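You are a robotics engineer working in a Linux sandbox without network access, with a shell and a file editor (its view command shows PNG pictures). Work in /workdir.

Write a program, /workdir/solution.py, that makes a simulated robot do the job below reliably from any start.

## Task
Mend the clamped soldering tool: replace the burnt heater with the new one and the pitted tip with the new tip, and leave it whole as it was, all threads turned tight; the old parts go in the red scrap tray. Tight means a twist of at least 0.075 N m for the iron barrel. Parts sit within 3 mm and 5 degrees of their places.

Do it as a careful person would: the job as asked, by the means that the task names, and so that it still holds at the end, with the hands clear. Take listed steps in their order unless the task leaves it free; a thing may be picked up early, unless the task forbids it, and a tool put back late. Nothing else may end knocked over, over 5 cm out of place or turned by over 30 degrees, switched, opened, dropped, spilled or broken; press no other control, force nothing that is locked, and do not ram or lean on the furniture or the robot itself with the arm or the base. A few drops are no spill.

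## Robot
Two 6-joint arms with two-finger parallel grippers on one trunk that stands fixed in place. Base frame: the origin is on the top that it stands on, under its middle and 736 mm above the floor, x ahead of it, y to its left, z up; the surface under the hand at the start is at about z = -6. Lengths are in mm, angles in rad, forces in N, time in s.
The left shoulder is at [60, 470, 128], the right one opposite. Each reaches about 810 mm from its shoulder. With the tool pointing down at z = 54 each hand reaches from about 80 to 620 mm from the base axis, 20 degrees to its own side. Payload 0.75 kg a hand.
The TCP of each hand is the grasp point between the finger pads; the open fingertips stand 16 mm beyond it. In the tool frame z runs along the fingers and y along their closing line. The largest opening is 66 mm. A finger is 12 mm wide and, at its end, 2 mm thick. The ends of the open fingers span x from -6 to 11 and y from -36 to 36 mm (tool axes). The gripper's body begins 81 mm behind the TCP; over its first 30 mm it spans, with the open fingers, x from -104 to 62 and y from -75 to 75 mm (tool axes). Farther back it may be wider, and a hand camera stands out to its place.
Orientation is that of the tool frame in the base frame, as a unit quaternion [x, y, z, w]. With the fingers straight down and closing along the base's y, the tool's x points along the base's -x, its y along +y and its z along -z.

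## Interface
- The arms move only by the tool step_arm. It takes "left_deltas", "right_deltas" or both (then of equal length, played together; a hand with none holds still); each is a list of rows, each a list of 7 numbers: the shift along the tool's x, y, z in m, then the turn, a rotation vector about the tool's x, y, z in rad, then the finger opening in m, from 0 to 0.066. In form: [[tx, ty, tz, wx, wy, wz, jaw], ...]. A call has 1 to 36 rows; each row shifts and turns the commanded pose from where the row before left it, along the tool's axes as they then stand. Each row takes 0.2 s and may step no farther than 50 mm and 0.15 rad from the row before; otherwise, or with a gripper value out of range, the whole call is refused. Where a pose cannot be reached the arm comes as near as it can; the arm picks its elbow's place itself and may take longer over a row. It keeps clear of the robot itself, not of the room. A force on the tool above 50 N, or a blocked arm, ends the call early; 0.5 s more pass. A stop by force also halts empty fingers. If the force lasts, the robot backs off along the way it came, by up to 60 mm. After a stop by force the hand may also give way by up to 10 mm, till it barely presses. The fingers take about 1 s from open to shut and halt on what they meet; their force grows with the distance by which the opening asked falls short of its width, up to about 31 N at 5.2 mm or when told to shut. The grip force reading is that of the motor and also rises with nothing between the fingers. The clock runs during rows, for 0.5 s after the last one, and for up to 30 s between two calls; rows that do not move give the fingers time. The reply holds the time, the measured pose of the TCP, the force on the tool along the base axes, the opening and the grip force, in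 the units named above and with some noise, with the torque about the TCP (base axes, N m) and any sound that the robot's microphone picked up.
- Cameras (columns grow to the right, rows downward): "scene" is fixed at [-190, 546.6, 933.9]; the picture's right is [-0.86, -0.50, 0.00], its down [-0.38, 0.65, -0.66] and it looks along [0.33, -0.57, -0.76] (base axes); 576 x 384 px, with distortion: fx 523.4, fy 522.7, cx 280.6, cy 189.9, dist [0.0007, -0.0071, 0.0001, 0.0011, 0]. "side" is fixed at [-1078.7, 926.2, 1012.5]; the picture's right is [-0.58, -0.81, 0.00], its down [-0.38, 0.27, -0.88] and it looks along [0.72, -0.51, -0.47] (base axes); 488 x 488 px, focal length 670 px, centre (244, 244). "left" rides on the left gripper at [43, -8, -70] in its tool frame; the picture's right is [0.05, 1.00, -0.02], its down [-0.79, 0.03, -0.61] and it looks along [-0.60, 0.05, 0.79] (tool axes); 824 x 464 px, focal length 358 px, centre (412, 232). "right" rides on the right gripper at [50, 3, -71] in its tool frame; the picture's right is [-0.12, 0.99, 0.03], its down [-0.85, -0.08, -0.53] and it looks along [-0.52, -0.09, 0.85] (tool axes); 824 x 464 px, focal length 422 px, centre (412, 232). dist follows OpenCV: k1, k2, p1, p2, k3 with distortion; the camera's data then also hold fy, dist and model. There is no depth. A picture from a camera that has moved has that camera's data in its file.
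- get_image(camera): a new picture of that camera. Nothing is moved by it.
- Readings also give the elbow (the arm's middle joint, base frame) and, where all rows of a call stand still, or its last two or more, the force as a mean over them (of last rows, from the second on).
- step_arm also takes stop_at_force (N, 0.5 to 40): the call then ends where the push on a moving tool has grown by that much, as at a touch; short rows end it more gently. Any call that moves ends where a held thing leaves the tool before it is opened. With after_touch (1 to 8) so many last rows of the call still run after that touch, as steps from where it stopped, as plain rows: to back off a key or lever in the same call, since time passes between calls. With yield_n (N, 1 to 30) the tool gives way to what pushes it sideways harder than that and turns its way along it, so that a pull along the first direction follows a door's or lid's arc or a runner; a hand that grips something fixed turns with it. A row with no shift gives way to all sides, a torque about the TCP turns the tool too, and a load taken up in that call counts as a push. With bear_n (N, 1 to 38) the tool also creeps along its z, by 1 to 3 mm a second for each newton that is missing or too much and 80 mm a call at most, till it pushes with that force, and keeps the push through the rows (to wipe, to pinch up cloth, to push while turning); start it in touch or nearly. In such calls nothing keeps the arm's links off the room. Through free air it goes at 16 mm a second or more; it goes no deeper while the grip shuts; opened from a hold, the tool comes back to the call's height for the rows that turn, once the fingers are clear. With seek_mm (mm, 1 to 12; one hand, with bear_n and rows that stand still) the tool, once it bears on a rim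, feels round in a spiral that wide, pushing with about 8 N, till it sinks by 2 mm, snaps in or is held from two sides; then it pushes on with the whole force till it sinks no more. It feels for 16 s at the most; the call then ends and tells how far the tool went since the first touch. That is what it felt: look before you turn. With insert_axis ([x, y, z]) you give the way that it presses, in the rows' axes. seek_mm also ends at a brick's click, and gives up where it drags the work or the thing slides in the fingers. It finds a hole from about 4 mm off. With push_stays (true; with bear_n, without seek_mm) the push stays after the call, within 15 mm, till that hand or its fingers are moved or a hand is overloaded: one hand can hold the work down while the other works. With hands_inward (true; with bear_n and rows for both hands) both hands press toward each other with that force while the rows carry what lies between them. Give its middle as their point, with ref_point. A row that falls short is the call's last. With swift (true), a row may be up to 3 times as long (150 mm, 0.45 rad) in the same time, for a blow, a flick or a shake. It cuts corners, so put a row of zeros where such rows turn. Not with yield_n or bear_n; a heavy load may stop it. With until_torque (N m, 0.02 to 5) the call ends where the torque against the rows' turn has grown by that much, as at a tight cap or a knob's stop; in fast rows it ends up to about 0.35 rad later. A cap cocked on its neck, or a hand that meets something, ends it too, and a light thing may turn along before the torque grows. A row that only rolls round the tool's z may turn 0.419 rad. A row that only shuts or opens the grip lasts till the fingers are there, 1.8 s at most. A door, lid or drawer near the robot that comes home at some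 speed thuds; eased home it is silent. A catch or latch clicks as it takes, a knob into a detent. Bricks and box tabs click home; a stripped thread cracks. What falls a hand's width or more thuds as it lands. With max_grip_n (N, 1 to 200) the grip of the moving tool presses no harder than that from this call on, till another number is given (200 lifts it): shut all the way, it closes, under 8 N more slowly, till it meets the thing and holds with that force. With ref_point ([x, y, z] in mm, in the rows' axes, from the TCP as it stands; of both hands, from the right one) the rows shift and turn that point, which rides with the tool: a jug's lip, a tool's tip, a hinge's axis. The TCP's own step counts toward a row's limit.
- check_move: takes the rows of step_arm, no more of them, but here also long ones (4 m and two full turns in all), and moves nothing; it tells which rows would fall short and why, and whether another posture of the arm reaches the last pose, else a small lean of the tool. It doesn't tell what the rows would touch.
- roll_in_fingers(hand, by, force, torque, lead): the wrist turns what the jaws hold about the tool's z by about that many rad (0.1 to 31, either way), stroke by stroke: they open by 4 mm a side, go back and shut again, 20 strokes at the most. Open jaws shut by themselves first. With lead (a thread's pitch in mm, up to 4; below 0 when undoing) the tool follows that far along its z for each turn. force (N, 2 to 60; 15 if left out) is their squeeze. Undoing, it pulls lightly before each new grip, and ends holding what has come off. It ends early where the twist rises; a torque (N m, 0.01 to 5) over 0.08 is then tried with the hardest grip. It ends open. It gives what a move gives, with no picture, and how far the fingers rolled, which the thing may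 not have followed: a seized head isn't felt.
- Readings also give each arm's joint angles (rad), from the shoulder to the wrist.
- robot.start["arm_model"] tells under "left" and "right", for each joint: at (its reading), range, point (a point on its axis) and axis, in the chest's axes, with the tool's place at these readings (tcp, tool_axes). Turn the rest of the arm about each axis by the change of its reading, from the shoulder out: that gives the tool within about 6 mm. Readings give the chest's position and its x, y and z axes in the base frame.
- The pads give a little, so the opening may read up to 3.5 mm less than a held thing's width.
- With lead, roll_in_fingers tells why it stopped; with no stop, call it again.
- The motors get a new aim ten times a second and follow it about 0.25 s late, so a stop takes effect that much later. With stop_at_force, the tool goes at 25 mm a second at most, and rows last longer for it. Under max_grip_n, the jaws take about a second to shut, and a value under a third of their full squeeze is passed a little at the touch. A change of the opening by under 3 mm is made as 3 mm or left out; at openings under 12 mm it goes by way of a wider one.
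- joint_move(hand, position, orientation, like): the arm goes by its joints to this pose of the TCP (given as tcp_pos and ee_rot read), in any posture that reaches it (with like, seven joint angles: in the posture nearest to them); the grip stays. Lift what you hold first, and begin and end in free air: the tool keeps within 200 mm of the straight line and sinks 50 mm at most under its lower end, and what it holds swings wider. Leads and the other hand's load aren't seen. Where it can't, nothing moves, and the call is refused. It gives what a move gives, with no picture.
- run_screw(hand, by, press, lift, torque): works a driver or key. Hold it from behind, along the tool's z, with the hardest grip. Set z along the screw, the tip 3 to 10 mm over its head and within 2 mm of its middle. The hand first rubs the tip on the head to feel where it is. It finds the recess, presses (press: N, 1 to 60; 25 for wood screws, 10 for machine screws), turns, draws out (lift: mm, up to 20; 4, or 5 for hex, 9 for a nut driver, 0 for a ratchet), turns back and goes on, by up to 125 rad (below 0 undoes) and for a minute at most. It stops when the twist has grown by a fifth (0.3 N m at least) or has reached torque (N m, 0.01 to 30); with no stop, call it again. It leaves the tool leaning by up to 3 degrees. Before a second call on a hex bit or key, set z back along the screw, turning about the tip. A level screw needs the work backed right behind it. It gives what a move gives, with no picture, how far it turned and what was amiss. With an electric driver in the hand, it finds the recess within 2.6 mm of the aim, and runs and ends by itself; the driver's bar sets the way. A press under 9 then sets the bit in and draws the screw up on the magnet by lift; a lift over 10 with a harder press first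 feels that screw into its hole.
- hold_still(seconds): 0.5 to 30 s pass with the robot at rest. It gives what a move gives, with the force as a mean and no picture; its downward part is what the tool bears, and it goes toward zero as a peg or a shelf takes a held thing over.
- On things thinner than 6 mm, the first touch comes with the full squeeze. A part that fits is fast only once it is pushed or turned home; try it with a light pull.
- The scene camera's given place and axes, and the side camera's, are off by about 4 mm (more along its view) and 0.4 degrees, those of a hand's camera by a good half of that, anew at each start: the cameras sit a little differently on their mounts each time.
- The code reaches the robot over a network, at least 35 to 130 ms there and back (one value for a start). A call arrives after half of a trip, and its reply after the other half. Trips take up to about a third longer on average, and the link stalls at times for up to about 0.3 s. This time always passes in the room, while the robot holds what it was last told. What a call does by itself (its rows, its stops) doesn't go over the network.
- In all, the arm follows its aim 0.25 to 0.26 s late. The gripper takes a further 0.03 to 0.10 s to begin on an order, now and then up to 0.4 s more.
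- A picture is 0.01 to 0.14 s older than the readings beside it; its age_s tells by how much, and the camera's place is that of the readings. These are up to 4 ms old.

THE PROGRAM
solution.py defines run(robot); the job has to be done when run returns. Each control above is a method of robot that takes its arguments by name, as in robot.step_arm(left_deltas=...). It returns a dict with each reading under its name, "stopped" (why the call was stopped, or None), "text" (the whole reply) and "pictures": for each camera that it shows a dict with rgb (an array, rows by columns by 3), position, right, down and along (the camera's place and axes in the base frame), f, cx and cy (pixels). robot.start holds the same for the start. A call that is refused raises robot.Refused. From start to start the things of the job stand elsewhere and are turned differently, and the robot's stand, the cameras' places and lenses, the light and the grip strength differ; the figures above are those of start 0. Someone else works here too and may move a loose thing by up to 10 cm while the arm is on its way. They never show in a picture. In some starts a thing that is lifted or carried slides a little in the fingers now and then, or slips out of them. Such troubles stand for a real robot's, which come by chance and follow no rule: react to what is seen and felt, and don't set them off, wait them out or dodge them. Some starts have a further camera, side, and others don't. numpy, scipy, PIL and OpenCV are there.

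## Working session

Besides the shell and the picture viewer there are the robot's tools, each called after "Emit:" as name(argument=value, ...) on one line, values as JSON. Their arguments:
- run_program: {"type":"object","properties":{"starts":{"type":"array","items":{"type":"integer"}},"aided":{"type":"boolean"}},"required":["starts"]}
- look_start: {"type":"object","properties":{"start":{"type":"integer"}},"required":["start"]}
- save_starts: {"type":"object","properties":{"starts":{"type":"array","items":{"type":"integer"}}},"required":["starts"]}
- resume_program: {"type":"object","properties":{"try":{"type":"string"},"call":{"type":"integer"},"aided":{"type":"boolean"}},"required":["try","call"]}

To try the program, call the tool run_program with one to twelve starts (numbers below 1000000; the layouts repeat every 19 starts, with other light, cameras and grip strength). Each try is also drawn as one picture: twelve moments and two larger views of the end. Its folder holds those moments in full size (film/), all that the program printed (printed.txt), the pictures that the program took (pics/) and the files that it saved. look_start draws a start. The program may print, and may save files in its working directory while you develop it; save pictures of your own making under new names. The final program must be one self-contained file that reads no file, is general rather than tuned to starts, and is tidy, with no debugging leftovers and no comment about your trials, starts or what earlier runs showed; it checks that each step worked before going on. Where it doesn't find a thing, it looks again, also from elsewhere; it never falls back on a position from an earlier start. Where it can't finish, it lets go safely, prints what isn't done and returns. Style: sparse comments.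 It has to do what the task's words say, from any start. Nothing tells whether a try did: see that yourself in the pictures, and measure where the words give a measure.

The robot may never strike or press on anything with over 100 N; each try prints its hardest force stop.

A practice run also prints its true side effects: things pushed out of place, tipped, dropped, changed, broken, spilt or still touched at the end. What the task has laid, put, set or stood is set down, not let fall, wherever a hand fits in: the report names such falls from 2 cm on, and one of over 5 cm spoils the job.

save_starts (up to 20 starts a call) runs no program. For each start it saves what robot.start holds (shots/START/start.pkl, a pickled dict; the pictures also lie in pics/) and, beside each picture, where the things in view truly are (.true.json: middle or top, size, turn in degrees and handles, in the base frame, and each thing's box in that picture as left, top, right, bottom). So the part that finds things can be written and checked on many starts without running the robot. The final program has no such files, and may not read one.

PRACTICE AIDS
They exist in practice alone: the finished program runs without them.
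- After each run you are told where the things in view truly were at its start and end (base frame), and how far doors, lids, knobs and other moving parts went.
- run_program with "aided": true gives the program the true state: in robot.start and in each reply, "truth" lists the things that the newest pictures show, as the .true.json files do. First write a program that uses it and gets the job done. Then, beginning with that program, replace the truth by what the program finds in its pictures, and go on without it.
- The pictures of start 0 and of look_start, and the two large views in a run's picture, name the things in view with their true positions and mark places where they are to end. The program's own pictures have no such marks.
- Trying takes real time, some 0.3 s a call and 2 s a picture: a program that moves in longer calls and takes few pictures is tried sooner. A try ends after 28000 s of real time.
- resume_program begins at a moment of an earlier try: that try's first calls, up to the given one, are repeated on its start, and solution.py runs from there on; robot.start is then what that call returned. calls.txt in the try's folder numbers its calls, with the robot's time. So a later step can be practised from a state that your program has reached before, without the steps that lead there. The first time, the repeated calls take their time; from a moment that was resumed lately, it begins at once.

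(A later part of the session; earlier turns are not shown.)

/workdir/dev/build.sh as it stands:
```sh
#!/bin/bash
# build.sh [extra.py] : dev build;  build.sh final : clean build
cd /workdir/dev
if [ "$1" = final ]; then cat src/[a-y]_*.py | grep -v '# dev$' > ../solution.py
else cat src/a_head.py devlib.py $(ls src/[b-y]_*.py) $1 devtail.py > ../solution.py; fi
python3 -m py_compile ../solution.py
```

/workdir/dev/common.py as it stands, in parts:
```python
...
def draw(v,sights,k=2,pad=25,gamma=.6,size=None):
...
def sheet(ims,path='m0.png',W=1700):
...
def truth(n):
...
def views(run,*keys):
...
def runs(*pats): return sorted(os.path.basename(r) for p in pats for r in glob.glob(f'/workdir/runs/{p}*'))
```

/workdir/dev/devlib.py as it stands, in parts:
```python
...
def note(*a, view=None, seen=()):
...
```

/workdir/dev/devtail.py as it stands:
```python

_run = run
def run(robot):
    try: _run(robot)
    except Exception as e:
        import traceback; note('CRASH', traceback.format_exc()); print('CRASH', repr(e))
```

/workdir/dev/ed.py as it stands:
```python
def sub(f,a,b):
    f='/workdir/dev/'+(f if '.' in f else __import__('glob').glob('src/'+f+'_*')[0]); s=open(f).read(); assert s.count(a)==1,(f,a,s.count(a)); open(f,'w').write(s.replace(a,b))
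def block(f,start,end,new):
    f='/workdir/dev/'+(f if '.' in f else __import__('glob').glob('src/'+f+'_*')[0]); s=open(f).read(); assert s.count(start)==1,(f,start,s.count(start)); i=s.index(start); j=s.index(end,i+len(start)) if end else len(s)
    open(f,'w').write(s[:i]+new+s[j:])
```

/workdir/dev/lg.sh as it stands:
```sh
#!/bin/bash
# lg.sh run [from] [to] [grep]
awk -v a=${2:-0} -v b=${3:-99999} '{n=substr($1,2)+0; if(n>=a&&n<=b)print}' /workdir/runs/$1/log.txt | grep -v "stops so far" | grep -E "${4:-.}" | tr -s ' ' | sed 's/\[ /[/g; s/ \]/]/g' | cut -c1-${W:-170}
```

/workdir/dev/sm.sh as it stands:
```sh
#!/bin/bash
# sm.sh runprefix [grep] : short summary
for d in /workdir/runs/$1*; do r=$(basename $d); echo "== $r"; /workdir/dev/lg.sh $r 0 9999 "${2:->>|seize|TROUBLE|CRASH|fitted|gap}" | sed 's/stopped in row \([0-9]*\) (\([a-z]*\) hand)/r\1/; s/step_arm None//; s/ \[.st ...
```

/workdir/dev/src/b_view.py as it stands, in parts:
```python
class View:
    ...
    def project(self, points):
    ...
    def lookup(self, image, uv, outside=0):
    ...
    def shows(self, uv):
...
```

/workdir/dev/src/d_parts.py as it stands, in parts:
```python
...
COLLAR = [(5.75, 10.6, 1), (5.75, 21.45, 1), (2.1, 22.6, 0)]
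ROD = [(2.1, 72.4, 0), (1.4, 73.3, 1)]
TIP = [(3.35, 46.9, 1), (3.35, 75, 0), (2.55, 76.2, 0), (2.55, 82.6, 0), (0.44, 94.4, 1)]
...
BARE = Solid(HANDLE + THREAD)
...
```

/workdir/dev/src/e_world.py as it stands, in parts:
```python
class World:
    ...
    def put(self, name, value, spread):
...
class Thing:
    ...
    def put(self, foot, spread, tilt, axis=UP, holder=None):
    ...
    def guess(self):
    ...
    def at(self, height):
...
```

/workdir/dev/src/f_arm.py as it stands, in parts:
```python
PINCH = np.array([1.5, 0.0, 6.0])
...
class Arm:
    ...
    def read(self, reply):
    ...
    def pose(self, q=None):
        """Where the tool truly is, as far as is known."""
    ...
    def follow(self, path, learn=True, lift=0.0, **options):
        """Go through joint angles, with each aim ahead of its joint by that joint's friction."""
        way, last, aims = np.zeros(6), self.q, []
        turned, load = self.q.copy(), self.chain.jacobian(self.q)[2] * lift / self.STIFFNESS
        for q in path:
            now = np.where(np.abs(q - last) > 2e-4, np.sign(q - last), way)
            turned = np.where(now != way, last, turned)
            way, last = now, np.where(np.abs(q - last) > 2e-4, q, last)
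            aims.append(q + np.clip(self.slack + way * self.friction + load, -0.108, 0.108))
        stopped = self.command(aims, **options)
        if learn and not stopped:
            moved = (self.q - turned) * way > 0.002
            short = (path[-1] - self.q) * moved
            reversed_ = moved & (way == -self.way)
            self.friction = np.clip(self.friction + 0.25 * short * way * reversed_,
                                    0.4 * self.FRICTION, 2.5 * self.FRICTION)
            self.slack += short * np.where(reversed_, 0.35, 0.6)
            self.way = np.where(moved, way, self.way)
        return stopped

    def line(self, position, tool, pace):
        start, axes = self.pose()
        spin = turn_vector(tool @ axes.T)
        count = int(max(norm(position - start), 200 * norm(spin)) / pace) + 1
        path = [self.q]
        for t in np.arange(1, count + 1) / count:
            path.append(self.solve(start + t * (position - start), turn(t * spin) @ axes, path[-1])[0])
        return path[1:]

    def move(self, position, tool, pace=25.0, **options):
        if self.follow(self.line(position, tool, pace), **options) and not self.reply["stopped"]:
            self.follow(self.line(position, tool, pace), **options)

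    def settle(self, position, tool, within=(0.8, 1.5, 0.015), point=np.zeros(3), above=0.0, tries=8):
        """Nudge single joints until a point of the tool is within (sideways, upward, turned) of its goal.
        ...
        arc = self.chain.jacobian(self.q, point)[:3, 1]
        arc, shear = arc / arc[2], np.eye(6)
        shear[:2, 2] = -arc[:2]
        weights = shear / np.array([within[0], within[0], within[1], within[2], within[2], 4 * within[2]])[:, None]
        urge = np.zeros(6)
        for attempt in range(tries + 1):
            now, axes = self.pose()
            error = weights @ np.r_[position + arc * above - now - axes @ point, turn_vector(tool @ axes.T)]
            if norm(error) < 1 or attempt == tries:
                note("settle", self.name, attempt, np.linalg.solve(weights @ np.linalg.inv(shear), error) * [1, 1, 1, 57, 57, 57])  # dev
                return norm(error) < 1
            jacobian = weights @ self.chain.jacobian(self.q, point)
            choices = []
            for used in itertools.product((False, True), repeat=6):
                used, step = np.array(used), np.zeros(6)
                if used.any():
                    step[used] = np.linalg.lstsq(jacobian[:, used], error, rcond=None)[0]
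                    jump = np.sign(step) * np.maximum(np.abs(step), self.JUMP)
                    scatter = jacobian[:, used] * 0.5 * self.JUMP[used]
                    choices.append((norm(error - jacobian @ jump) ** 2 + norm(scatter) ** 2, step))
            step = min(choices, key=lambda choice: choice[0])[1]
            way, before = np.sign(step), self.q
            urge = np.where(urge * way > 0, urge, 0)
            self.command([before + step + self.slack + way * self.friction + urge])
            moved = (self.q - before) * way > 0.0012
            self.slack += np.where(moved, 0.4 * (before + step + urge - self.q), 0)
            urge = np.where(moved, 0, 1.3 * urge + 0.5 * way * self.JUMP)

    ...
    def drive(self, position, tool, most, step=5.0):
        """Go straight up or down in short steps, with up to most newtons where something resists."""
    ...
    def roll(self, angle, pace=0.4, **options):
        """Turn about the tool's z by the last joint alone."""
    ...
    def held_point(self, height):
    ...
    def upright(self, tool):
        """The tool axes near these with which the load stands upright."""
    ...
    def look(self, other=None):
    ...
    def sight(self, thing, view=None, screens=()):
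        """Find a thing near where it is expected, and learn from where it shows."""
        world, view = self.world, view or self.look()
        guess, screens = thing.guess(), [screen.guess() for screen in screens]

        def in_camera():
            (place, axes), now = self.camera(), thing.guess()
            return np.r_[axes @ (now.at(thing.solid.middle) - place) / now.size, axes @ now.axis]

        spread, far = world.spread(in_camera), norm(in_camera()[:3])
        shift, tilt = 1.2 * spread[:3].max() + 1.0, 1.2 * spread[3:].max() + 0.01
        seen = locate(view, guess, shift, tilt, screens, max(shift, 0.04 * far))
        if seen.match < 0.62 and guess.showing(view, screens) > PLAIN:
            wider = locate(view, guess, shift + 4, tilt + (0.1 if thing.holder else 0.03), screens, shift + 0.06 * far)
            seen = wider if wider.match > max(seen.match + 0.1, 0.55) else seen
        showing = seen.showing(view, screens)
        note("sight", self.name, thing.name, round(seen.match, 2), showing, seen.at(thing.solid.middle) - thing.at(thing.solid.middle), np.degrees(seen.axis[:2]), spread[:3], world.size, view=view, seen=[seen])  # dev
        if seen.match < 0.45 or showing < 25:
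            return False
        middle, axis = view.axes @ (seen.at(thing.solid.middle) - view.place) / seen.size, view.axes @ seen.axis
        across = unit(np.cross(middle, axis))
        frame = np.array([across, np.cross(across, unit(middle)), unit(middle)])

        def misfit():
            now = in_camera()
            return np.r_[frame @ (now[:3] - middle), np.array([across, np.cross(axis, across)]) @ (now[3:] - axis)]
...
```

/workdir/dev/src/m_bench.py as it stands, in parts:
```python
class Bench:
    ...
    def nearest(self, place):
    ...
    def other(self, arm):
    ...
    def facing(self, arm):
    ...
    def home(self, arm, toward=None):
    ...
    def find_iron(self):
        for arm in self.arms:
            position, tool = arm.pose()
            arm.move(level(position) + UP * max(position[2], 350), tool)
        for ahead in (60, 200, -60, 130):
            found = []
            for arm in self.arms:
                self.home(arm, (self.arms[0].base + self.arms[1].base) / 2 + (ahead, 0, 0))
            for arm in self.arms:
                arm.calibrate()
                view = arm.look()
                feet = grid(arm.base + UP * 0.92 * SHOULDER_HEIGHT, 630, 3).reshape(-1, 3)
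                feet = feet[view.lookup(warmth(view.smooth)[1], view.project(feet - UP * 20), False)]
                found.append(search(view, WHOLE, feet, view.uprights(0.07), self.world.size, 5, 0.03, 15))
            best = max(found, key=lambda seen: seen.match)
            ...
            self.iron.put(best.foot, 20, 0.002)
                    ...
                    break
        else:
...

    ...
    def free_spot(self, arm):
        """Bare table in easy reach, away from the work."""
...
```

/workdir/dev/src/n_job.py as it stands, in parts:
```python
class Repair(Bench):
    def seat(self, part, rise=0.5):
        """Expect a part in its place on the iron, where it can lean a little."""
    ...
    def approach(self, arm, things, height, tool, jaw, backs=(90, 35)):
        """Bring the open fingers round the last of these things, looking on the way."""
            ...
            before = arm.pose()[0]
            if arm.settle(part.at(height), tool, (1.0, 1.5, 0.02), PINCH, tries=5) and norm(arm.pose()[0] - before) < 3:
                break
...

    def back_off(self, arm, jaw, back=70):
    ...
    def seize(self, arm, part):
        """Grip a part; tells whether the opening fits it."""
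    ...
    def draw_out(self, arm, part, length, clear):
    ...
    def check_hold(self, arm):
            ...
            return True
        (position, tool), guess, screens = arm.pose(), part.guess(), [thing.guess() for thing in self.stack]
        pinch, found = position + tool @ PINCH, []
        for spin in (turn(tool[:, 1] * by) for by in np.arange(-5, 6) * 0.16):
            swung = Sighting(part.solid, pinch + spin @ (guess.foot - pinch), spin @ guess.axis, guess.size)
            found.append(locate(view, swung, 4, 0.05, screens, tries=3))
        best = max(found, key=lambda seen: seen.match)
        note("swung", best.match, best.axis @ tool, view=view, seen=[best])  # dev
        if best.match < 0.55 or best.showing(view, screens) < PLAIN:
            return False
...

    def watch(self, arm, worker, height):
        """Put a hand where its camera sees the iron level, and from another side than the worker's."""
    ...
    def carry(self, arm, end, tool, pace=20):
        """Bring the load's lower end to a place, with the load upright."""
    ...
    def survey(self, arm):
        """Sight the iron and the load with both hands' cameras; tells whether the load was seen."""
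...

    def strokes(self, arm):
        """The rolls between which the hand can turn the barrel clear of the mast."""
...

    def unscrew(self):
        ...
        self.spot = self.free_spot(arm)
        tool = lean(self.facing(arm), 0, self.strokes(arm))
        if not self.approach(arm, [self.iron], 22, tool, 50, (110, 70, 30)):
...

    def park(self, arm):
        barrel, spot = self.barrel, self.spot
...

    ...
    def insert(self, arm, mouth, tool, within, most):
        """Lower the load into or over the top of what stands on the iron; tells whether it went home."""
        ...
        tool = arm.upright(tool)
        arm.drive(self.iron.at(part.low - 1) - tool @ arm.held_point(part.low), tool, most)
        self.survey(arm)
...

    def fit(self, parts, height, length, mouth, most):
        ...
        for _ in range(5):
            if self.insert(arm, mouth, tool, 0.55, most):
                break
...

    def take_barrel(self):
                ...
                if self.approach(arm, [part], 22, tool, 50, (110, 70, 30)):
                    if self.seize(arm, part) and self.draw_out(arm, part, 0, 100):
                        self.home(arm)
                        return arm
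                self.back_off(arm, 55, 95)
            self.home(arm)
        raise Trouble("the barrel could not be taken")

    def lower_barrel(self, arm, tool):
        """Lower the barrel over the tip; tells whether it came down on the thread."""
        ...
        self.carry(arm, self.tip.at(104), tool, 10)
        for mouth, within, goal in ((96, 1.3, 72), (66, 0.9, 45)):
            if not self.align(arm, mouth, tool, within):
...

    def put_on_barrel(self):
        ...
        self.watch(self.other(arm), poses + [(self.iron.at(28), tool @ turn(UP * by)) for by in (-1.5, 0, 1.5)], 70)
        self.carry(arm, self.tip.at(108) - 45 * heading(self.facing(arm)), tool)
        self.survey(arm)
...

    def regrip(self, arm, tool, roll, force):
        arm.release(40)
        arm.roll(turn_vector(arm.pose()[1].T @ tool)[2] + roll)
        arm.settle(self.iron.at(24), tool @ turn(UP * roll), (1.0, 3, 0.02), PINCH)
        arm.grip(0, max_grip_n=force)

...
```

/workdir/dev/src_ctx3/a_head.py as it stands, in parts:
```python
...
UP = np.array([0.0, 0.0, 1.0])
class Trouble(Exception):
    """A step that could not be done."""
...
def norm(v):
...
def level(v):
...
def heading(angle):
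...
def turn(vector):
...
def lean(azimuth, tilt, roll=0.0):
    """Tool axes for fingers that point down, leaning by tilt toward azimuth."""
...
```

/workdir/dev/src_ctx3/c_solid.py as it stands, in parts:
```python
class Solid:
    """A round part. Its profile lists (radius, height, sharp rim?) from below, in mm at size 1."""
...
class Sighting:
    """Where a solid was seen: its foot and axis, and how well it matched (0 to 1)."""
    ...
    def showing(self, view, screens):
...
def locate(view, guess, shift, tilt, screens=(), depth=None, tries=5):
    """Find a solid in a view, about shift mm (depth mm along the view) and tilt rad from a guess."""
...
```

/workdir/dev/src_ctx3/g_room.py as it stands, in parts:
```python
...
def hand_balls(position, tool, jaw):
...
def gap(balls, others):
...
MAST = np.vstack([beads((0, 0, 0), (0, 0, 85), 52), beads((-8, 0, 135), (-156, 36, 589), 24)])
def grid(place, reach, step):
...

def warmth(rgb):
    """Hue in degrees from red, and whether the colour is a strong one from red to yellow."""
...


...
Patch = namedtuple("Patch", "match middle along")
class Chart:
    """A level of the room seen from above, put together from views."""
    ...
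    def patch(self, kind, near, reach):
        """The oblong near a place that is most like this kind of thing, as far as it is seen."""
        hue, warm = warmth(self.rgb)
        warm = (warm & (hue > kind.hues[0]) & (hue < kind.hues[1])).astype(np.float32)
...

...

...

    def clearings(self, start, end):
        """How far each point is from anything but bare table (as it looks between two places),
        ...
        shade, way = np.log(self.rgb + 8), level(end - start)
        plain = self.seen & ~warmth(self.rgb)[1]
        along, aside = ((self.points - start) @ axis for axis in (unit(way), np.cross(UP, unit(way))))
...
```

View /workdir/dev/m0.png

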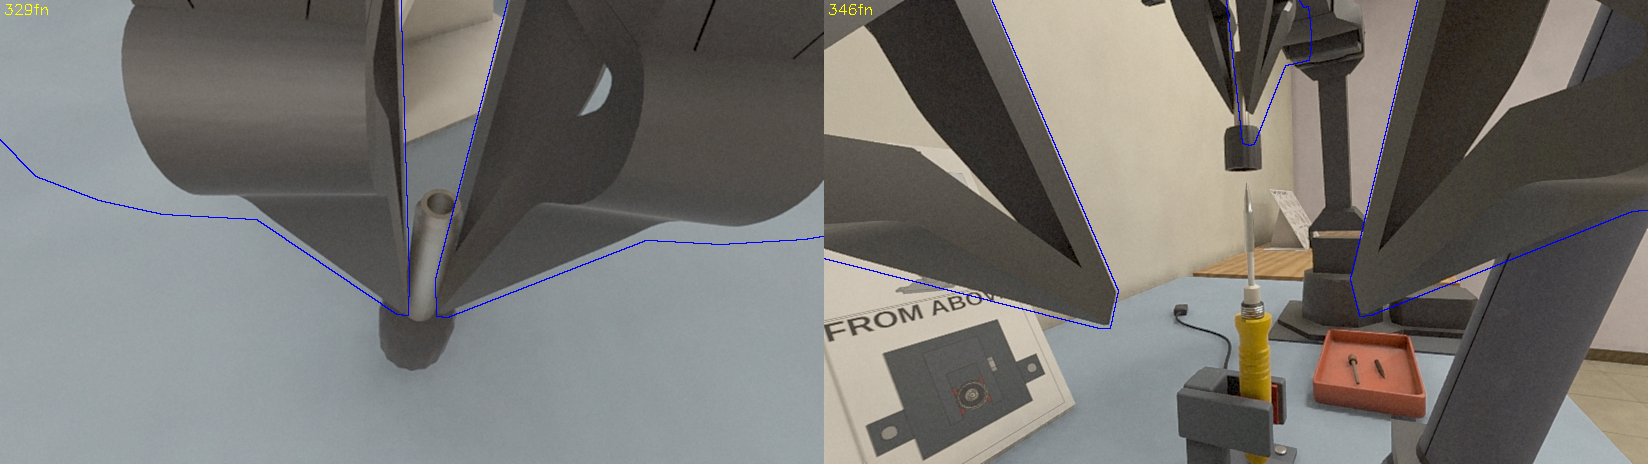

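```bash
cd /workdir/dev && cat > p3.py <<'E'
from ed import *
block('f','''        if learn and not stopped:''','''    def line''','''        if learn and not stopped:
            self.adapt(path[-1], way, (self.q - turned) * way > 0.002, 0.25)
        return stopped

    def adapt(self, goal, way, moved, rate):
        """Learn sag and friction from how far the joints that moved fell short."""
        short, reversed_ = (goal - self.q) * moved, moved & (way == -self.way)
        self.friction = np.clip(self.friction + rate * short * way * reversed_,
                                0.3 * self.FRICTION, 2.5 * self.FRICTION)
        self.slack += short * np.where(reversed_, 0.6 - rate, 0.55)
        self.way = np.where(moved, way, self.way)

''')
sub('f','''            if norm(error) < 1 or attempt == tries:''','''            worst = max(norm(error[:2]), abs(error[2]), norm(error[3:]))
            if worst < 1 or attempt == tries:''')
sub('f','return norm(error) < 1','return worst < 1')
sub('f','''choices.append((norm(error - jacobian @ jump) ** 2 + norm(scatter) ** 2, step))
            step = min(choices, key=lambda choice: choice[0])[1]''','''choices.append((norm(error - jacobian @ jump) ** 2 + norm(scatter) ** 2, step, jump))
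            _, step, jump = min(choices, key=lambda choice: choice[0])''')
sub('f','''            self.slack += np.where(moved, 0.4 * (before + step + urge - self.q), 0)
''','''            self.adapt(before + (step + jump) / 2 + urge, way, moved, 0.35)
''')
sub('f','''        if self.follow(self.line(position, tool, pace), **options) and not self.reply["stopped"]:
            self.follow(self.line(position, tool, pace), **options)
''','''        """Go along a line; begin it anew if it was cut short by anything but a touch."""
        if self.follow(self.line(position, tool, pace), **options):
            if not any(word in str(self.reply["stopped"]) for word in ("force", "blocked")):
                self.follow(self.line(position, tool, pace), **options)
''')
sub('f','''        guess, screens = thing.guess(), [screen.guess() for screen in screens]

''','''        guess, screens = thing.guess(), [screen.guess() for screen in screens]
        if guess.showing(view, screens) < 15:
            return False

''')
sub('f','if seen.match < 0.45 or showing < 25:','if seen.match < (0.45 if shift < 4 else 0.53) or showing < 25:')
block('n','''        (position, tool), guess, screens = arm.pose(), part.guess()''','''        note("swung"''','''        (position, tool), guess, screens = arm.pose(), part.guess(), [thing.guess() for thing in self.stack]
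        pinch = position + tool @ PINCH
        poses = [(guess.at(-by), guess.axis) for by in range(6, 40, 6)]
        poses += [(pinch + spin @ (guess.foot - pinch), spin @ guess.axis)
                  for spin in (turn(tool[:, 1] * by) for by in np.arange(-5, 6) * 0.16)]
        best = max((locate(view, Sighting(part.solid, *pose, guess.size), 3, 0.05, screens, tries=3) for pose in poses),
                   key=lambda seen: seen.match)
''')
sub('n','arm.drive(self.iron.at(part.low - 1)','arm.drive(self.iron.at(part.low - 4)')
sub('n','if self.insert(arm, mouth, tool, 0.55, most):','if self.insert(arm, mouth, tool, 0.5, most):')
block('n','    def strokes(self, arm):','    def park(self','''    def over_iron(self, arm):
        """Tool axes about which the hand can turn the barrel clear of the mast; the other hand comes to watch."""
        def room(middle):
            return min(gap(hand_balls(self.iron.at(28), lean(self.facing(arm), 0, middle + by), 40), MAST)
                       for by in np.linspace(-1.5, 1.5, 16))

        tool = lean(self.facing(arm), 0, max(np.arange(-11, 12) / 10, key=lambda roll: min(room(roll), 25) - abs(roll)))
        poses = [(self.iron.at(h), tool) for h in (80, 130)]
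        self.watch(self.other(arm), poses + [(self.iron.at(28), tool @ turn(UP * by)) for by in (-1.5, 0, 1.5)], 70)
        return tool

    def tip_shows(self, eye):
        view, heater = eye.look(self.other(eye)), self.old_heater.guess()
        tipped, bare = (locate(view, Sighting(Solid(profile, 10.6, 66), heater.foot, heater.axis, heater.size), 2, 0.02)
                        for profile in (COLLAR + [(2.1, 46.9, 0)] + TIP, COLLAR + ROD))
        note("tipped", tipped.match, bare.match, view=view, seen=[tipped])  # dev
        return tipped.match > bare.match

    def lift_off(self, arm, tool):
        """Lift the barrel in stages and centre it each time, since rubbing on the tip would drag that along."""
        for attempt in range(4):
            for rise in (40, 36, 42) if attempt else (16, 30, 44):
                self.carry(arm, self.iron.at(rise), tool, 10)
                for _ in range(2):
                    self.survey(arm)
                    arm.settle(self.iron.at(62), arm.upright(tool), (0.5, 3, 0.02), arm.held_point(62 - rise))
            self.carry(arm, self.iron.at(72), tool, 5)
            self.survey(arm)
            if self.tip_shows(self.other(arm)):
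                return self.carry(arm, self.iron.at(108), tool, 8)
        raise Trouble("the pitted tip sticks in the barrel")

    def unscrew(self):
        arm = self.nearest(self.iron.at(0))
        self.spot = self.free_spot(arm)
        tool = self.over_iron(arm)
        if not any(self.approach(arm, [self.iron], 22, tool, 50, (back, 70, 30)) for back in (110, 130, 95)):
            raise Trouble("lost sight of the iron")
        for stroke in range(16):
            self.regrip(arm, tool, 1.5, 200, 22 + 0.7 * min(stroke, 6))
            arm.roll(-3.0)
            position, axes = arm.pose()
            if stroke >= 4 and arm.drive(position + UP * 5, axes, 4, 3):
                break
        else:
            raise Trouble("the barrel does not come off")
        self.barrel.put(self.iron.at(9), 2.0, 0.02, holder=arm)
        arm.load, self.iron.solid = self.barrel, BARE
        self.seat(self.old_heater)
        self.seat(self.old_tip)
        self.lift_off(arm, tool)
        self.home(self.other(arm))
        self.carry(arm, self.iron.at(115) - heading(self.facing(arm)) * 50, tool)
        self.home(arm)
        self.park(arm)

''')
block('n','''        tool = lean(self.facing(arm), 0, self.strokes(arm))''','''        self.carry(arm, self.tip.at(108) - 45''','''        tool = self.over_iron(arm)
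''')
sub('n','def regrip(self, arm, tool, roll, force):','def regrip(self, arm, tool, roll, force, height=24):')
sub('n','arm.settle(self.iron.at(24), tool @ turn(UP * roll), (1.0, 3, 0.02), PINCH)','arm.settle(self.iron.at(height), tool @ turn(UP * roll), (0.9, 2.5, 0.02), PINCH)')
sub('n','''                    if self.seize(arm, part) and self.draw_out(arm, part, 0, 100):
                        self.home(arm)
                        return arm
                self.back_off(arm, 55, 95)
''','''                    if self.seize(arm, part) and self.draw_out(arm, part, 0, 100):
                        if arm.opening < 15:
                            self.park(arm)
                            continue
                        self.home(arm)
                        return arm
                self.back_off(arm, 55, 95)
''')
sub('n','arm.settle(part.at(height), tool, (1.0, 1.5, 0.02), PINCH, tries=5)','arm.settle(part.at(height), tool, (0.9, 1.5, 0.02), PINCH, tries=5)')
sub('n','((96, 1.3, 72), (66, 0.9, 45))','((96, 1.2, 72), (66, 0.7, 45))')
E
python3 p3.py && ./build.sh && echo ok
```

```text
ok
```

Emit:
run_program(starts=[49,52,57,58,59,60,61,62])

```text
start 49: the program ran to its end; ended at 603 s after 464 calls; force stops 0; side effects: none; picture: runs/023_start49/film.png
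truly, at the start (base frame, mm): new tip middle [198.0, 117.0, 42.0], turned -97.0 degrees; new heater middle [209.0, 179.0, 44.0], turned -100.0 degrees; iron barrel middle [152.0, 0.0, 175.0], turned -95.0 degrees; red scrap tray top [85.0, -215.0, 4.0], turned -95.0 degrees; unplugged cord middle [223.0, -212.0, 5.0]; red scrap tray middle [85.0, -215.0, 11.0], turned -95.0 degrees; soldering iron leaflet middle [438.0, 114.0, 131.0], turned -93.0 degrees; loose mains plug middle [369.0, -402.0, 8.0], turned -53.0 degrees; spares block middle [197.0, 154.0, 15.0], turned -100.0 degrees
truly, at the end (base frame, mm): new tip middle [153.0, 0.0, 203.0], turned -102.0 degrees; new heater middle [152.0, 0.0, 172.0], turned -139.0 degrees; iron barrel middle [152.0, 0.0, 175.0], turned -69.0 degrees; burnt heater middle [94.0, -210.0, 8.0], turned 164.0 degrees; pitted tip middle [68.0, -214.0, 7.0], turned -5.0 degrees; red scrap tray top [79.0, -215.0, 4.0], turned -95.0 degrees; red scrap tray middle [79.0, -215.0, 11.0], turned -95.0 degrees; spares block middle [197.0, 156.0, 15.0], turned -99.0 degrees; unplugged cord middle [223.0, -212.0, 5.0]; soldering iron leaflet middle [438.0, 114.0, 131.0], turned -93.0 degrees; loose mains plug middle [369.0, -402.0, 8.0], turned -53.0 degrees
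The iron is mended.

start 52: the program ran to its end; ended at 600 s after 506 calls; force stops 0; side effects: iron barrel is still touched; picture: runs/023_start52/film.png
truly, at the start (base frame, mm): new tip middle [64.0, 119.0, 37.0], turned 109.0 degrees; new heater middle [72.0, 163.0, 40.0], turned -124.0 degrees; iron barrel middle [99.0, -68.0, 166.0], turned -94.0 degrees; red scrap tray top [35.0, -284.0, 1.0], turned -93.0 degrees; unplugged cord middle [208.0, -268.0, 2.0]; loose mains plug middle [359.0, -465.0, 5.0], turned -69.0 degrees; red scrap tray middle [35.0, -284.0, 8.0], turned -93.0 degrees
truly, at the end (base frame, mm): new heater middle [100.0, -66.0, 164.0], turned -91.0 degrees; iron barrel middle [99.0, -65.0, 264.0], turned 99.0 degrees; burnt heater middle [38.0, -280.0, 5.0], turned 12.0 degrees; pitted tip middle [7.0, -285.0, 4.0], turned -173.0 degrees; red scrap tray top [23.0, -286.0, 1.0], turned -92.0 degrees; spares block middle [52.0, 145.0, 12.0], turned -125.0 degrees; unplugged cord middle [208.0, -268.0, 2.0]; red scrap tray middle [23.0, -286.0, 8.0], turned -92.0 degrees; soldering iron leaflet middle [443.0, 72.0, 138.0], turned -97.0 degrees
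Not done: screwing on the barrel (the barrel does not go over the tip).

start 57: the program ran to its end; ended at 577 s after 499 calls; force stops 0; side effects: none; picture: runs/023_start57/film.png
truly, at the start (base frame, mm): new tip middle [68.0, 155.0, 39.0], turned -178.0 degrees; new heater middle [109.0, 210.0, 42.0], turned -128.0 degrees; iron barrel middle [164.0, -38.0, 183.0], turned -92.0 degrees; red scrap tray top [108.0, -256.0, -2.0], turned -92.0 degrees; unplugged cord middle [237.0, -237.0, -1.0]; red scrap tray middle [108.0, -256.0, 6.0], turned -92.0 degrees; loose mains plug middle [374.0, -407.0, 2.0], turned -54.0 degrees; soldering iron leaflet middle [441.0, 190.0, 137.0], turned -76.0 degrees
truly, at the end (base frame, mm): new tip middle [164.0, -37.0, 214.0], turned 160.0 degrees; new heater middle [164.0, -37.0, 181.0], turned -149.0 degrees; iron barrel middle [164.0, -38.0, 183.0], turned -175.0 degrees; burnt heater middle [121.0, -251.0, 3.0], turned 158.0 degrees; pitted tip middle [97.0, -248.0, 2.0], turned 167.0 degrees; red scrap tray top [107.0, -256.0, -2.0], turned -92.0 degrees; spares block middle [84.0, 193.0, 11.0], turned -127.0 degrees; red scrap tray middle [107.0, -256.0, 6.0], turned -92.0 degrees; unplugged cord middle [237.0, -237.0, -1.0]; soldering iron leaflet middle [441.0, 190.0, 137.0], turned -76.0 degrees; loose mains plug middle [374.0, -407.0, 2.0], turned -54.0 degrees
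The iron is mended.

start 58: the program ran to its end; ended at 613 s after 498 calls; force stops 0; side effects: none; picture: runs/023_start58/film.png
truly, at the start (base frame, mm): new tip middle [131.0, 229.0, 40.0], turned -114.0 degrees; new heater middle [98.0, 268.0, 43.0], turned -56.0 degrees; iron barrel middle [124.0, -12.0, 185.0], turned -88.0 degrees; pitted tip middle [124.0, -12.0, 216.0], turned -88.0 degrees; red scrap tray top [84.0, -233.0, -1.0], turned -88.0 degrees; soldering iron leaflet middle [378.0, 88.0, 122.0], turned -75.0 degrees; unplugged cord middle [272.0, -187.0, 0.0]; spares block middle [107.0, 238.0, 12.0], turned -56.0 degrees; red scrap tray middle [84.0, -233.0, 6.0], turned -88.0 degrees; loose mains plug middle [408.0, -397.0, 3.0], turned -89.0 degrees
truly, at the end (base frame, mm): new tip middle [125.0, -12.0, 216.0], turned -149.0 degrees; new heater middle [124.0, -12.0, 183.0], turned -96.0 degrees; iron barrel middle [124.0, -12.0, 185.0], turned -59.0 degrees; burnt heater middle [94.0, -230.0, 4.0], turned 162.0 degrees; pitted tip middle [65.0, -231.0, 2.0], turned 172.0 degrees; red scrap tray top [84.0, -233.0, -1.0], turned -88.0 degrees; spares block middle [107.0, 238.0, 12.0], turned -56.0 degrees; red scrap tray middle [84.0, -233.0, 6.0], turned -88.0 degrees; unplugged cord middle [272.0, -187.0, 0.0]; soldering iron leaflet middle [378.0, 88.0, 122.0], turned -75.0 degrees
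The iron is mended.

start 59: the program ran to its end; ended at 717 s after 641 calls; force stops 0; side effects: iron barrel is still touched; picture: runs/023_start59/film.png
truly, at the start (base frame, mm): new tip middle [-5.0, 243.0, 45.0], turned 52.0 degrees; new heater middle [-3.0, 288.0, 47.0], turned -114.0 degrees; iron barrel middle [58.0, 51.0, 189.0], turned -91.0 degrees; red scrap tray top [7.0, -169.0, 3.0], turned -91.0 degrees; soldering iron leaflet middle [338.0, 260.0, 123.0], turned -68.0 degrees; loose mains plug middle [254.0, -374.0, 7.0], turned -80.0 degrees
truly, at the end (base frame, mm): new heater middle [58.0, 51.0, 186.0], turned -134.0 degrees; iron barrel middle [59.0, 45.0, 295.0], turned 161.0 degrees; burnt heater middle [13.0, -153.0, 7.0], turned -156.0 degrees; pitted tip middle [-7.0, -178.0, 6.0], turned -137.0 degrees; red scrap tray top [7.0, -169.0, 3.0], turned -91.0 degrees; unplugged cord middle [149.0, -153.0, 4.0]; red scrap tray middle [7.0, -169.0, 9.0], turned -91.0 degrees; spares block middle [-23.0, 265.0, 16.0], turned -114.0 degrees; soldering iron leaflet middle [338.0, 260.0, 123.0], turned -68.0 degrees; loose mains plug middle [254.0, -374.0, 7.0], turned -80.0 degrees
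Not done: screwing on the barrel (the barrel does not go over the tip).

start 60: the program ran to its end; ended at 520 s after 403 calls; force stops 0; side effects: none; picture: runs/023_start60/film.png
truly, at the start (base frame, mm): new tip middle [56.0, 148.0, 38.0], turned 4.0 degrees; new heater middle [80.0, 191.0, 41.0], turned -116.0 degrees; iron barrel middle [155.0, 111.0, 176.0], turned -85.0 degrees; red scrap tray top [124.0, -112.0, -1.0], turned -85.0 degrees; soldering iron leaflet middle [375.0, 273.0, 134.0], turned -98.0 degrees; loose mains plug middle [427.0, -245.0, 3.0], turned -44.0 degrees; spares block middle [60.0, 169.0, 11.0], turned -116.0 degrees
truly, at the end (base frame, mm): new tip middle [57.0, 149.0, 38.0], turned 5.0 degrees; new heater middle [155.0, 111.0, 173.0], turned -125.0 degrees; iron barrel middle [204.0, 235.0, 32.0], turned 158.0 degrees; burnt heater middle [142.0, -105.0, 3.0], turned -7.0 degrees; pitted tip middle [101.0, -104.0, 2.0], turned 174.0 degrees; red scrap tray top [125.0, -110.0, -1.0], turned -85.0 degrees; spares block middle [61.0, 170.0, 11.0], turned -115.0 degrees; red scrap tray middle [125.0, -110.0, 5.0], turned -85.0 degrees; soldering iron leaflet middle [375.0, 273.0, 134.0], turned -98.0 degrees; unplugged cord middle [261.0, -81.0, 0.0]
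Not done: fitting the new tip, screwing on the barrel (the spares block is not to be seen).

start 61: the program ran to its end; ended at 114 s after 82 calls; force stops 0; side effects: none; picture: runs/023_start61/film.png
truly, at the start (base frame, mm): new tip middle [77.0, 182.0, 42.0], turned 81.0 degrees; new heater middle [59.0, 233.0, 45.0], turned -52.0 degrees; iron barrel middle [172.0, -8.0, 188.0], turned -84.0 degrees; red scrap tray top [147.0, -232.0, 0.0], turned -84.0 degrees; soldering iron leaflet middle [368.0, 150.0, 125.0], turned -72.0 degrees; unplugged cord middle [301.0, -197.0, 2.0]; red scrap tray middle [147.0, -232.0, 7.0], turned -84.0 degrees; spares block middle [71.0, 203.0, 14.0], turned -52.0 degrees; loose mains plug middle [447.0, -395.0, 5.0], turned -85.0 degrees
truly, at the end (base frame, mm): new tip middle [77.0, 182.0, 42.0], turned 81.0 degrees; new heater middle [59.0, 233.0, 45.0], turned -52.0 degrees; iron barrel middle [172.0, -8.0, 188.0], turned -84.0 degrees; pitted tip middle [172.0, -8.0, 219.0], turned -84.0 degrees; red scrap tray top [147.0, -232.0, 0.0], turned -84.0 degrees; spares block middle [71.0, 203.0, 14.0], turned -52.0 degrees; red scrap tray middle [147.0, -232.0, 7.0], turned -84.0 degrees; soldering iron leaflet middle [368.0, 150.0, 125.0], turned -72.0 degrees; unplugged cord middle [301.0, -197.0, 2.0]
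Not done: taking off the barrel, scrapping the pitted tip, scrapping the burnt heater, fitting the new heater, fitting the new tip, screwing on the barrel (the spares block is not to be seen).

start 62: the program ran to its end; ended at 731 s after 594 calls; force stops 0; side effects: none; picture: runs/023_start62/film.png
truly, at the start (base frame, mm): new tip middle [87.0, 174.0, 33.0], turned -120.0 degrees; new heater middle [93.0, 215.0, 36.0], turned -80.0 degrees; iron barrel middle [163.0, 8.0, 165.0], turned -84.0 degrees; red scrap tray top [136.0, -216.0, -4.0], turned -84.0 degrees; soldering iron leaflet middle [381.0, 142.0, 128.0], turned -81.0 degrees; unplugged cord middle [275.0, -186.0, -3.0]; red scrap tray middle [136.0, -216.0, 3.0], turned -84.0 degrees; spares block middle [90.0, 187.0, 8.0], turned -80.0 degrees; loose mains plug middle [430.0, -372.0, 0.0], turned -62.0 degrees
truly, at the end (base frame, mm): new tip middle [163.0, 9.0, 193.0], turned -95.0 degrees; new heater middle [163.0, 9.0, 163.0], turned -55.0 degrees; iron barrel middle [163.0, 8.0, 165.0], turned -101.0 degrees; burnt heater middle [150.0, -213.0, 0.0], turned 143.0 degrees; pitted tip middle [125.0, -212.0, -1.0], turned -19.0 degrees; red scrap tray top [136.0, -216.0, -4.0], turned -84.0 degrees; spares block middle [92.0, 187.0, 8.0], turned -82.0 degrees; red scrap tray middle [136.0, -216.0, 3.0], turned -84.0 degrees; unplugged cord middle [275.0, -186.0, -3.0]; soldering iron leaflet middle [381.0, 142.0, 128.0], turned -81.0 degrees
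The iron is mended.
```

```bash
cd /workdir/dev && cat > tr.sh <<'E'
#!/bin/bash
# compact trace
W=200 /workdir/dev/lg.sh $1 ${2:-0} ${3:-9999} 'offset|settle|sink|drive|seize|>>|swung|tipped' | sed 's/\[//g; s/\]//g' | awk '/offset/{printf "\n%s o(%.1f %.1f %.1f|%.1f %.1f|%s%s) ", $1,$4,$5,$6,$7,$8,$9,$10;next} /settle/{printf "s%s ", $5;next} /sink/{printf "sink%.0f/%.0f ", $5,$4;next} /drive/{printf "d%d:%.0f(%.0f,%.0f) ", $4,$5,$6,$7;next} {printf "{%s} ", substr($0,1,75)}'; echo
E
chmod +x tr.sh; for s in 52 59; do n=$(./lg.sh 023_start$s 0 999 'seize barrel' | head -1 | sed 's/#\([0-9]*\).*/\1/'); ./tr.sh 023_start$s $n | head -16; done; ./sm.sh 023 'patches spares' | sed 's/Patch(match=//; s/middle=array//; s/along.*//; s/patches spares block//; s/\(0\.[0-9][0-9]\)[0-9]*/\1/' | uniq -f2
```

```text
{#373 450s seize barrel 22.0 -2.4 -1.3 1.1 -0.12 0.2 -0.02 } 
#382 o(-3.9 -45.4 94.1|0.7 0.6|4,1) 
#386 o(1.0 0.0 90.7|0.5 0.4|4,4) s1 d0:8(3,1) d0:10(1,1) d0:10(2,0) 
#393 o(2.1 -0.3 62.5|0.1 0.8|4,3) s5 
#401 o(0.0 -1.5 63.0|0.3 1.1|4,3) s0 d0:12(1,1) d0:10(-0,1) 
#406 o(-0.6 0.3 40.6|0.2 0.4|3,3) d0:10(1,0) d0:11(1,1) d0:3(1,1) d0:2(1,2) d0:1(1,2) d0:2(1,2) d0:1(1,2) d4:0(1,3) 
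#417 o(0.4 1.8 17.6|0.5 1.6|2,2) 
#422 o(-0.9 -0.3 88.0|-0.2 0.4|3,3) s2 d0:8(0,0) d0:9(-1,0) d0:8(1,-0) 
#430 o(1.1 -0.7 64.4|0.1 -0.5|3,3) s2 
#435 o(-0.5 -1.0 63.4|0.1 -0.5|3,3) s0 d0:8(-1,-0) d0:7(-1,-0) d0:5(1,0) d0:0(0,3) d4:0(0,1) 
#445 o(0.0 -2.1 92.3|-0.2 -2.3|3,3) s1 d0:9(-0,-1) d0:9(1,-1) d0:8(0,-1) 
#452 o(0.7 -1.4 65.8|-0.0 -0.6|3,3) s1 
#456 o(-0.9 -0.7 61.9|0.1 -0.5|3,3) s0 d0:9(-1,-1) d0:9(1,-1) d0:2(0,1) d0:0(0,1) d4:0(0,1) 
#466 o(-0.4 -1.2 92.6|0.0 -3.8|3,3) s1 
#470 o(-0.7 -0.9 89.8|0.3 -0.8|3,3) s0 d0:8(1,-1) d0:7(-0,0) d0:8(0,0) d0:5(-0,0) 
#477 o(-0.4 -0.2 62.0|0.1 -0.2|3,3) s2 d0:8(0,0) d0:9(-1,0) d0:2(-1,-1) d0:0(-1,-0) d4:0(-0,1) 
{#468 532s seize barrel 24.1 -0.5 -1.6 0.4 -0.24 0.04 0.01 } 
#477 o(1.3 41.1 100.4|0.8 -1.1|4,4) 
#481 o(5.4 1.4 100.9|0.1 -0.3|4,4) s1 
#485 o(-6.0 -1.7 100.2|0.2 0.5|3,3) s1 
#489 o(-3.4 -2.0 100.3|0.3 0.5|3,3) s3 d0:10(2,-2) d0:15(1,-3) d0:13(1,-3) 
#498 o(-3.9 -5.0 63.6|0.2 -0.6|3,3) s3 
#504 o(-4.6 -2.8 67.5|0.1 0.4|4,3) s2 
#509 o(-1.0 -3.9 69.8|0.2 0.8|4,3) s1 d0:4(1,-1) d0:5(1,-1) d0:3(1,-0) d0:4(1,-1) d0:5(1,-1) d0:5(1,-1) 
#519 o(0.6 -5.9 44.8|-0.1 0.8|3,3) d0:9(-1,-1) d0:8(1,-1) d0:9(-0,-1) d0:1(1,-2) d4:0(1,-0) 
#527 o(0.8 -1.7 13.0|0.7 -1.2|2,2) 
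#532 o(-1.6 -5.9 101.2|0.3 -0.1|3,3) s1 
#536 o(-1.3 -3.0 99.8|0.5 -0.5|3,3) s0 d0:7(0,-1) d0:7(-1,0) d0:7(1,-1) d0:6(-1,-0) d0:3(-0,-1) 
#544 o(-0.9 -5.5 71.2|-0.2 0.6|3,3) s4 
#551 o(-0.8 -3.4 68.1|-0.3 -0.1|3,3) s0 d0:3(-1,-2) d0:4(0,-3) d0:0(-0,-3) d4:0(-0,0) 
#560 o(-1.0 -6.4 104.9|0.3 -0.2|3,3) s2 
#565 o(-1.2 -3.7 99.6|0.5 -0.0|3,3) s0 d0:6(0,-0) d0:5(-0,-0) d0:4(0,0) d0:5(0,-1) d0:6(0,0) d0:1(-0,0) 
== 023_start49
#46 62s  0.52, ([194.9 , 149.1 , 10.19]), 
== 023_start52
#46 60s  0.41, ([48. , 143. , 4.72]), 
== 023_start57
#46 59s  0.52, ([90.1 , 188. , 2.98]), 
== 023_start58
#46 60s  0.51, ([111. , 238.9 , 4.33]), 
== 023_start59
#46 60s  0.51, ([-27.1, 257.1, 9.8]), 
== 023_start60
#46 62s  -0.01, ([54. , 433.9 , 4.31]), 
#64 87s  0.31, ([54. , 169.9 , 4.31]), 
#367 466s  -0.01, ([51. , 433.9 , 3.45]), 
#385 491s  0.18, ([63. , 172.9 , 3.45]), 
#403 520s  -0.01, ([498. , 129.9 , 3.45]), 
== 023_start61
#46 62s  -0.01, ([186. , 130. , 8.99]), 
#64 86s  0.20, ([69. , 227. , 8.99]), 
#82 114s  -0.01, ([186. , 130. , 8.99]), 
== 023_start62
#46 65s  0.46, ([98.9 , 185. , 1.74]), 
```

```bash
cd /workdir/dev && python3 - <<'E' || rm m0.png
from common import *
ims=[]
for r in ('023_start60','023_start61'):
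    for v,_,t in views(r,'sweep left')[:3]: ims.append(cv2.resize(draw(v,[],k=1,pad=2000,gamma=1),None,fx=.6,fy=.6,interpolation=cv2.INTER_AREA))
sheet(ims,W=1490)
E
```

```text
(no output)
```

View /workdir/dev/m0.png

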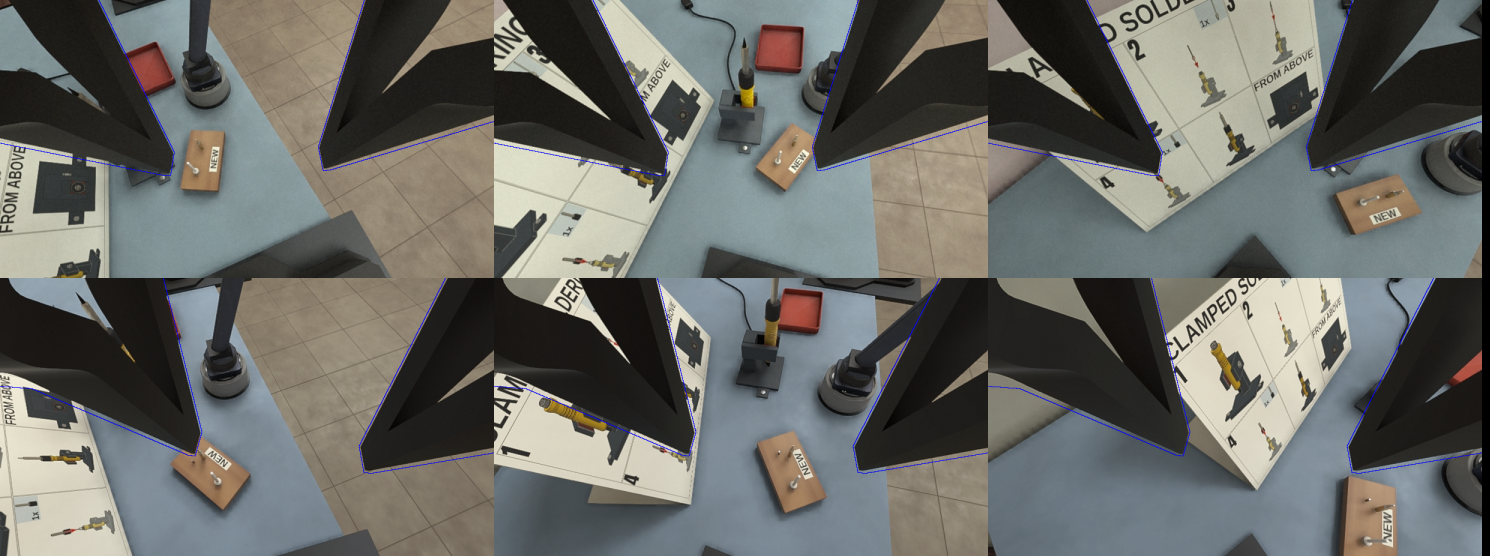

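```bash
cd /workdir/dev && ls ../shots | wc -l; cat t13.py | head -20; cat > t16.py <<'E'
from common import *
import re
rows=[]
def med(v,P):
    uv=v.project(P); ok=v.shows(uv)
    return np.median(v.lookup(v.smooth,uv)[ok],0) if ok.mean()>.8 else None
def add(tag,kind,c,t):
    if c is None: return
    d=np.log(c+8)-np.log(t+8); h=cv2.cvtColor(np.float32([[c]]),cv2.COLOR_RGB2HSV)[0,0]; tt=np.log(t+8)
    rows.append((tag,kind,(h[0]+180)%360-180,h[1],h[2],d[0]-d[1],d[1]-d[2],tt[0]-tt[1],tt[1]-tt[2]))
for r in runs('018','019','021','023'):
    L=open(f'/workdir/runs/{r}/log.txt').read()
    for kind in ('spares block','scrap tray'):
        m=[(float(a),np.array([float(x) for x in b.split(',')])) for a,b in re.findall(r'patches %s Patch\(match=([-\d.e]+), middle=array\(\[([^\]]*)'%kind,L)]
        if not m: continue
        p=max(m,key=lambda x:x[0])[1]
        for v,_,t in views(r,'sweep '+('left' if p[1]>0 else 'right'))[:3]:
            c=med(v,grid(p,21,3).reshape(-1,3)); uv=v.project(grid(p,150,5).reshape(-1,3)); px=v.lookup(v.smooth,uv)[v.shows(uv)]
            if c is not None: k=np.argsort(np.log(px[:,0]+8)-np.log(px[:,2]+8)); add(r,kind,c,np.median(px[k[:len(k)//2]],0)); break
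for kind in ('spares block','scrap tray'):
    A=np.array([r[2:] for r in rows if r[1]==kind]); print(kind,len(A)); print(np.percentile(A,[0,10,50,90,100],axis=0))
E
python3 t16.py
```

```text
20
from common import *
ims=[]
for r in sys.argv[1:]:
  for n,y in (('left',470),('right',-470)):
    V=views(r,'sweep '+n)[:4]
    if not V or (n=='right' and int(r.split('start')[1])%19!=12): continue
    base=np.array([60,y,float(V[0][2][2])+10]); T=truth(int(r.split('start')[1])%19)
    c=Chart([v[0] for v in V],base,500,3); rad=np.linalg.norm(c.points-base,axis=2)
    room,B=c.clearings(level(base),np.array(T['iron barrel']['centre'])); im=(255*(c.rgb/255)**.7).astype('u1'); im[(room>0)&(room<4)]=(255,0,255); im[(room>40)&(room<44)]=(0,255,0); im[abs(rad-205)<1]=(255,255,0)
    for b in B: i,j=((b[:2]-base[:2]+500)/3).astype(int); im[i:i+2,j:j+2]=(255,0,0)
    ims.append(im[::-1,::-1])
sheet(ims)
spares block 29
[[ 24.35   0.42 119.82   0.25   0.33  -0.16  -0.09]
 [ 26.94   0.45 122.08   0.28   0.34  -0.12  -0.07]
 [ 29.61   0.52 152.62   0.35   0.43  -0.06  -0.02]
 [ 32.34   0.59 172.66   0.39   0.52  -0.01   0.01]
 [ 41.6    0.6  183.85   0.42   0.53   0.04   0.04]]
scrap tray 27
[[ -4.84   0.56 122.35   0.79  -0.01  -0.12  -0.15]
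 [  0.56   0.58 128.18   0.83   0.07  -0.1   -0.11]
 [  4.5    0.67 152.86   0.89   0.17  -0.06  -0.03]
 [ 10.28   0.72 196.76   0.96   0.35   0.02   0.02]
 [ 14.76   0.76 234.01   0.98   0.45   0.04   0.05]]
```

```bash
cd /workdir/dev && cat > p4.py <<'E'
from ed import *
block('g','def warmth(rgb):','Patch = ','''def vivid(rgb):
    """Whether a colour is a strong one from red to yellow."""
    hue, strength, light = np.moveaxis(cv2.cvtColor(rgb.astype(np.float32), cv2.COLOR_RGB2HSV), -1, 0)
    return ((hue + 25) % 360 < 110) & (strength > 0.4) & (light > 30)


Kind = namedtuple("Kind", "name redness length width top")
TRAY = Kind("scrap tray", (0.62, 2.0), 148, 118, 4)
BLOCK = Kind("spares block", (0.1, 0.65), 122, 69, 21)
''')
block('g','''        hue, warm = warmth(self.rgb)''','''    def clearings''','''        tint = -np.diff(np.log(self.rgb + 8))
        lit = tint[self.rgb.mean(2) > 40].reshape(-1, 2)
        if len(lit) < 100:
            return Patch(0.0, near, heading(0))
        red, yellow = np.moveaxis(tint - np.median(lit[lit.sum(1) <= np.percentile(lit.sum(1), 40)], 0), -1, 0)
        warmth = (red + yellow) * self.seen * (red > kind.redness[0]) * (red < kind.redness[1]) * (yellow < 0.95)
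        away = np.linalg.norm((self.points - near)[..., :2], axis=2) / reach
        offsets, found = grid(np.zeros(3), 120, self.step), []

        def total(image, kernel):
            return cv2.filter2D(image.astype(np.float32), -1, kernel.astype(np.float32), borderType=cv2.BORDER_CONSTANT)

        for angle in np.arange(24) * np.pi / 24:
            beyond = np.maximum(np.abs(offsets @ heading(angle)) - kind.length / 2,
                                np.abs(offsets @ heading(angle + np.pi / 2)) - kind.width / 2)
            inside, ring = beyond < 0, np.abs(beyond - 18) < 6
            seen = total(self.seen, inside)
            doubt = 0.2 * (1 - total(self.seen, ring) / ring.sum()) + 0.1 * away + (away > 1)
            for least in (0.35, 0.5, 0.65):
                match = (total(warmth > least, 2.0 * inside - 3.0 * ring) - seen) / (seen + 0.3 * inside.sum())
                match += 0.3 * least - doubt
                best = np.unravel_index(match.argmax(), match.shape)
                found.append(Patch(float(match[best]), self.points[best], heading(angle)))
        return max(found, key=lambda patch: patch.match)

''')
sub('g','~warmth(self.rgb)[1]','~vivid(self.rgb)')
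sub('m','warmth(view.smooth)[1]','vivid(view.smooth)')
E
python3 p4.py; cat > t17.py <<'E'
from common import *
import re
out={'spares block':[],'scrap tray':[]}
for r in runs(*sys.argv[1:]):
    T=truth(int(r.split('start')[1])%19); iron=np.array(T['iron barrel']['centre']); C=[]
    for n,y in (('left',470),('right',-470)):
        V=views(r,'sweep '+n)[:4]; C.append(Chart([v[0] for v in V],np.array([60,y,float(V[0][2][2])+10]),600,3))
    for k in (BLOCK,TRAY):
        b=max((c.patch(k,iron,520) for c in C),key=lambda p:p.match); keep=[c.rgb.copy() for c in C]
        for c in C: c.rgb[np.linalg.norm((c.points-b.middle)[...,:2],axis=2)<110]=np.median(c.rgb[c.seen],0)*(.8,1,1.2)
        s=max((c.patch(k,iron,520) for c in C),key=lambda p:p.match)
        for c,g in zip(C,keep): c.rgb=g
        t=T.get('spares block' if k is BLOCK else 'red scrap tray')
        out[k.name].append('%s:%d/%d%s'%(r.split('start')[1],100*b.match,100*s.match,'' if not t or norm(level(b.middle-t['centre']))<25 else '!%d'%norm(level(b.middle-t['centre']))))
for k in out: print(k,*out[k])
E
time python3 t17.py 018 021 023
```

```text
Traceback (most recent call last):
  File "/workdir/dev/t17.py", line 14, in <module>
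    out[k.name].append('%s:%d/%d%s'%(r.split('start')[1],100*b.match,100*s.match,'' if not t or norm(level(b.middle-t['centre']))<25 else '!%d'%norm(level(b.middle-t['centre']))))
                                                                                                                    ~^^^^^^^^^^
KeyError: 'centre'

real	0m9.103s
user	0m9.236s
sys	0m0.068s
```

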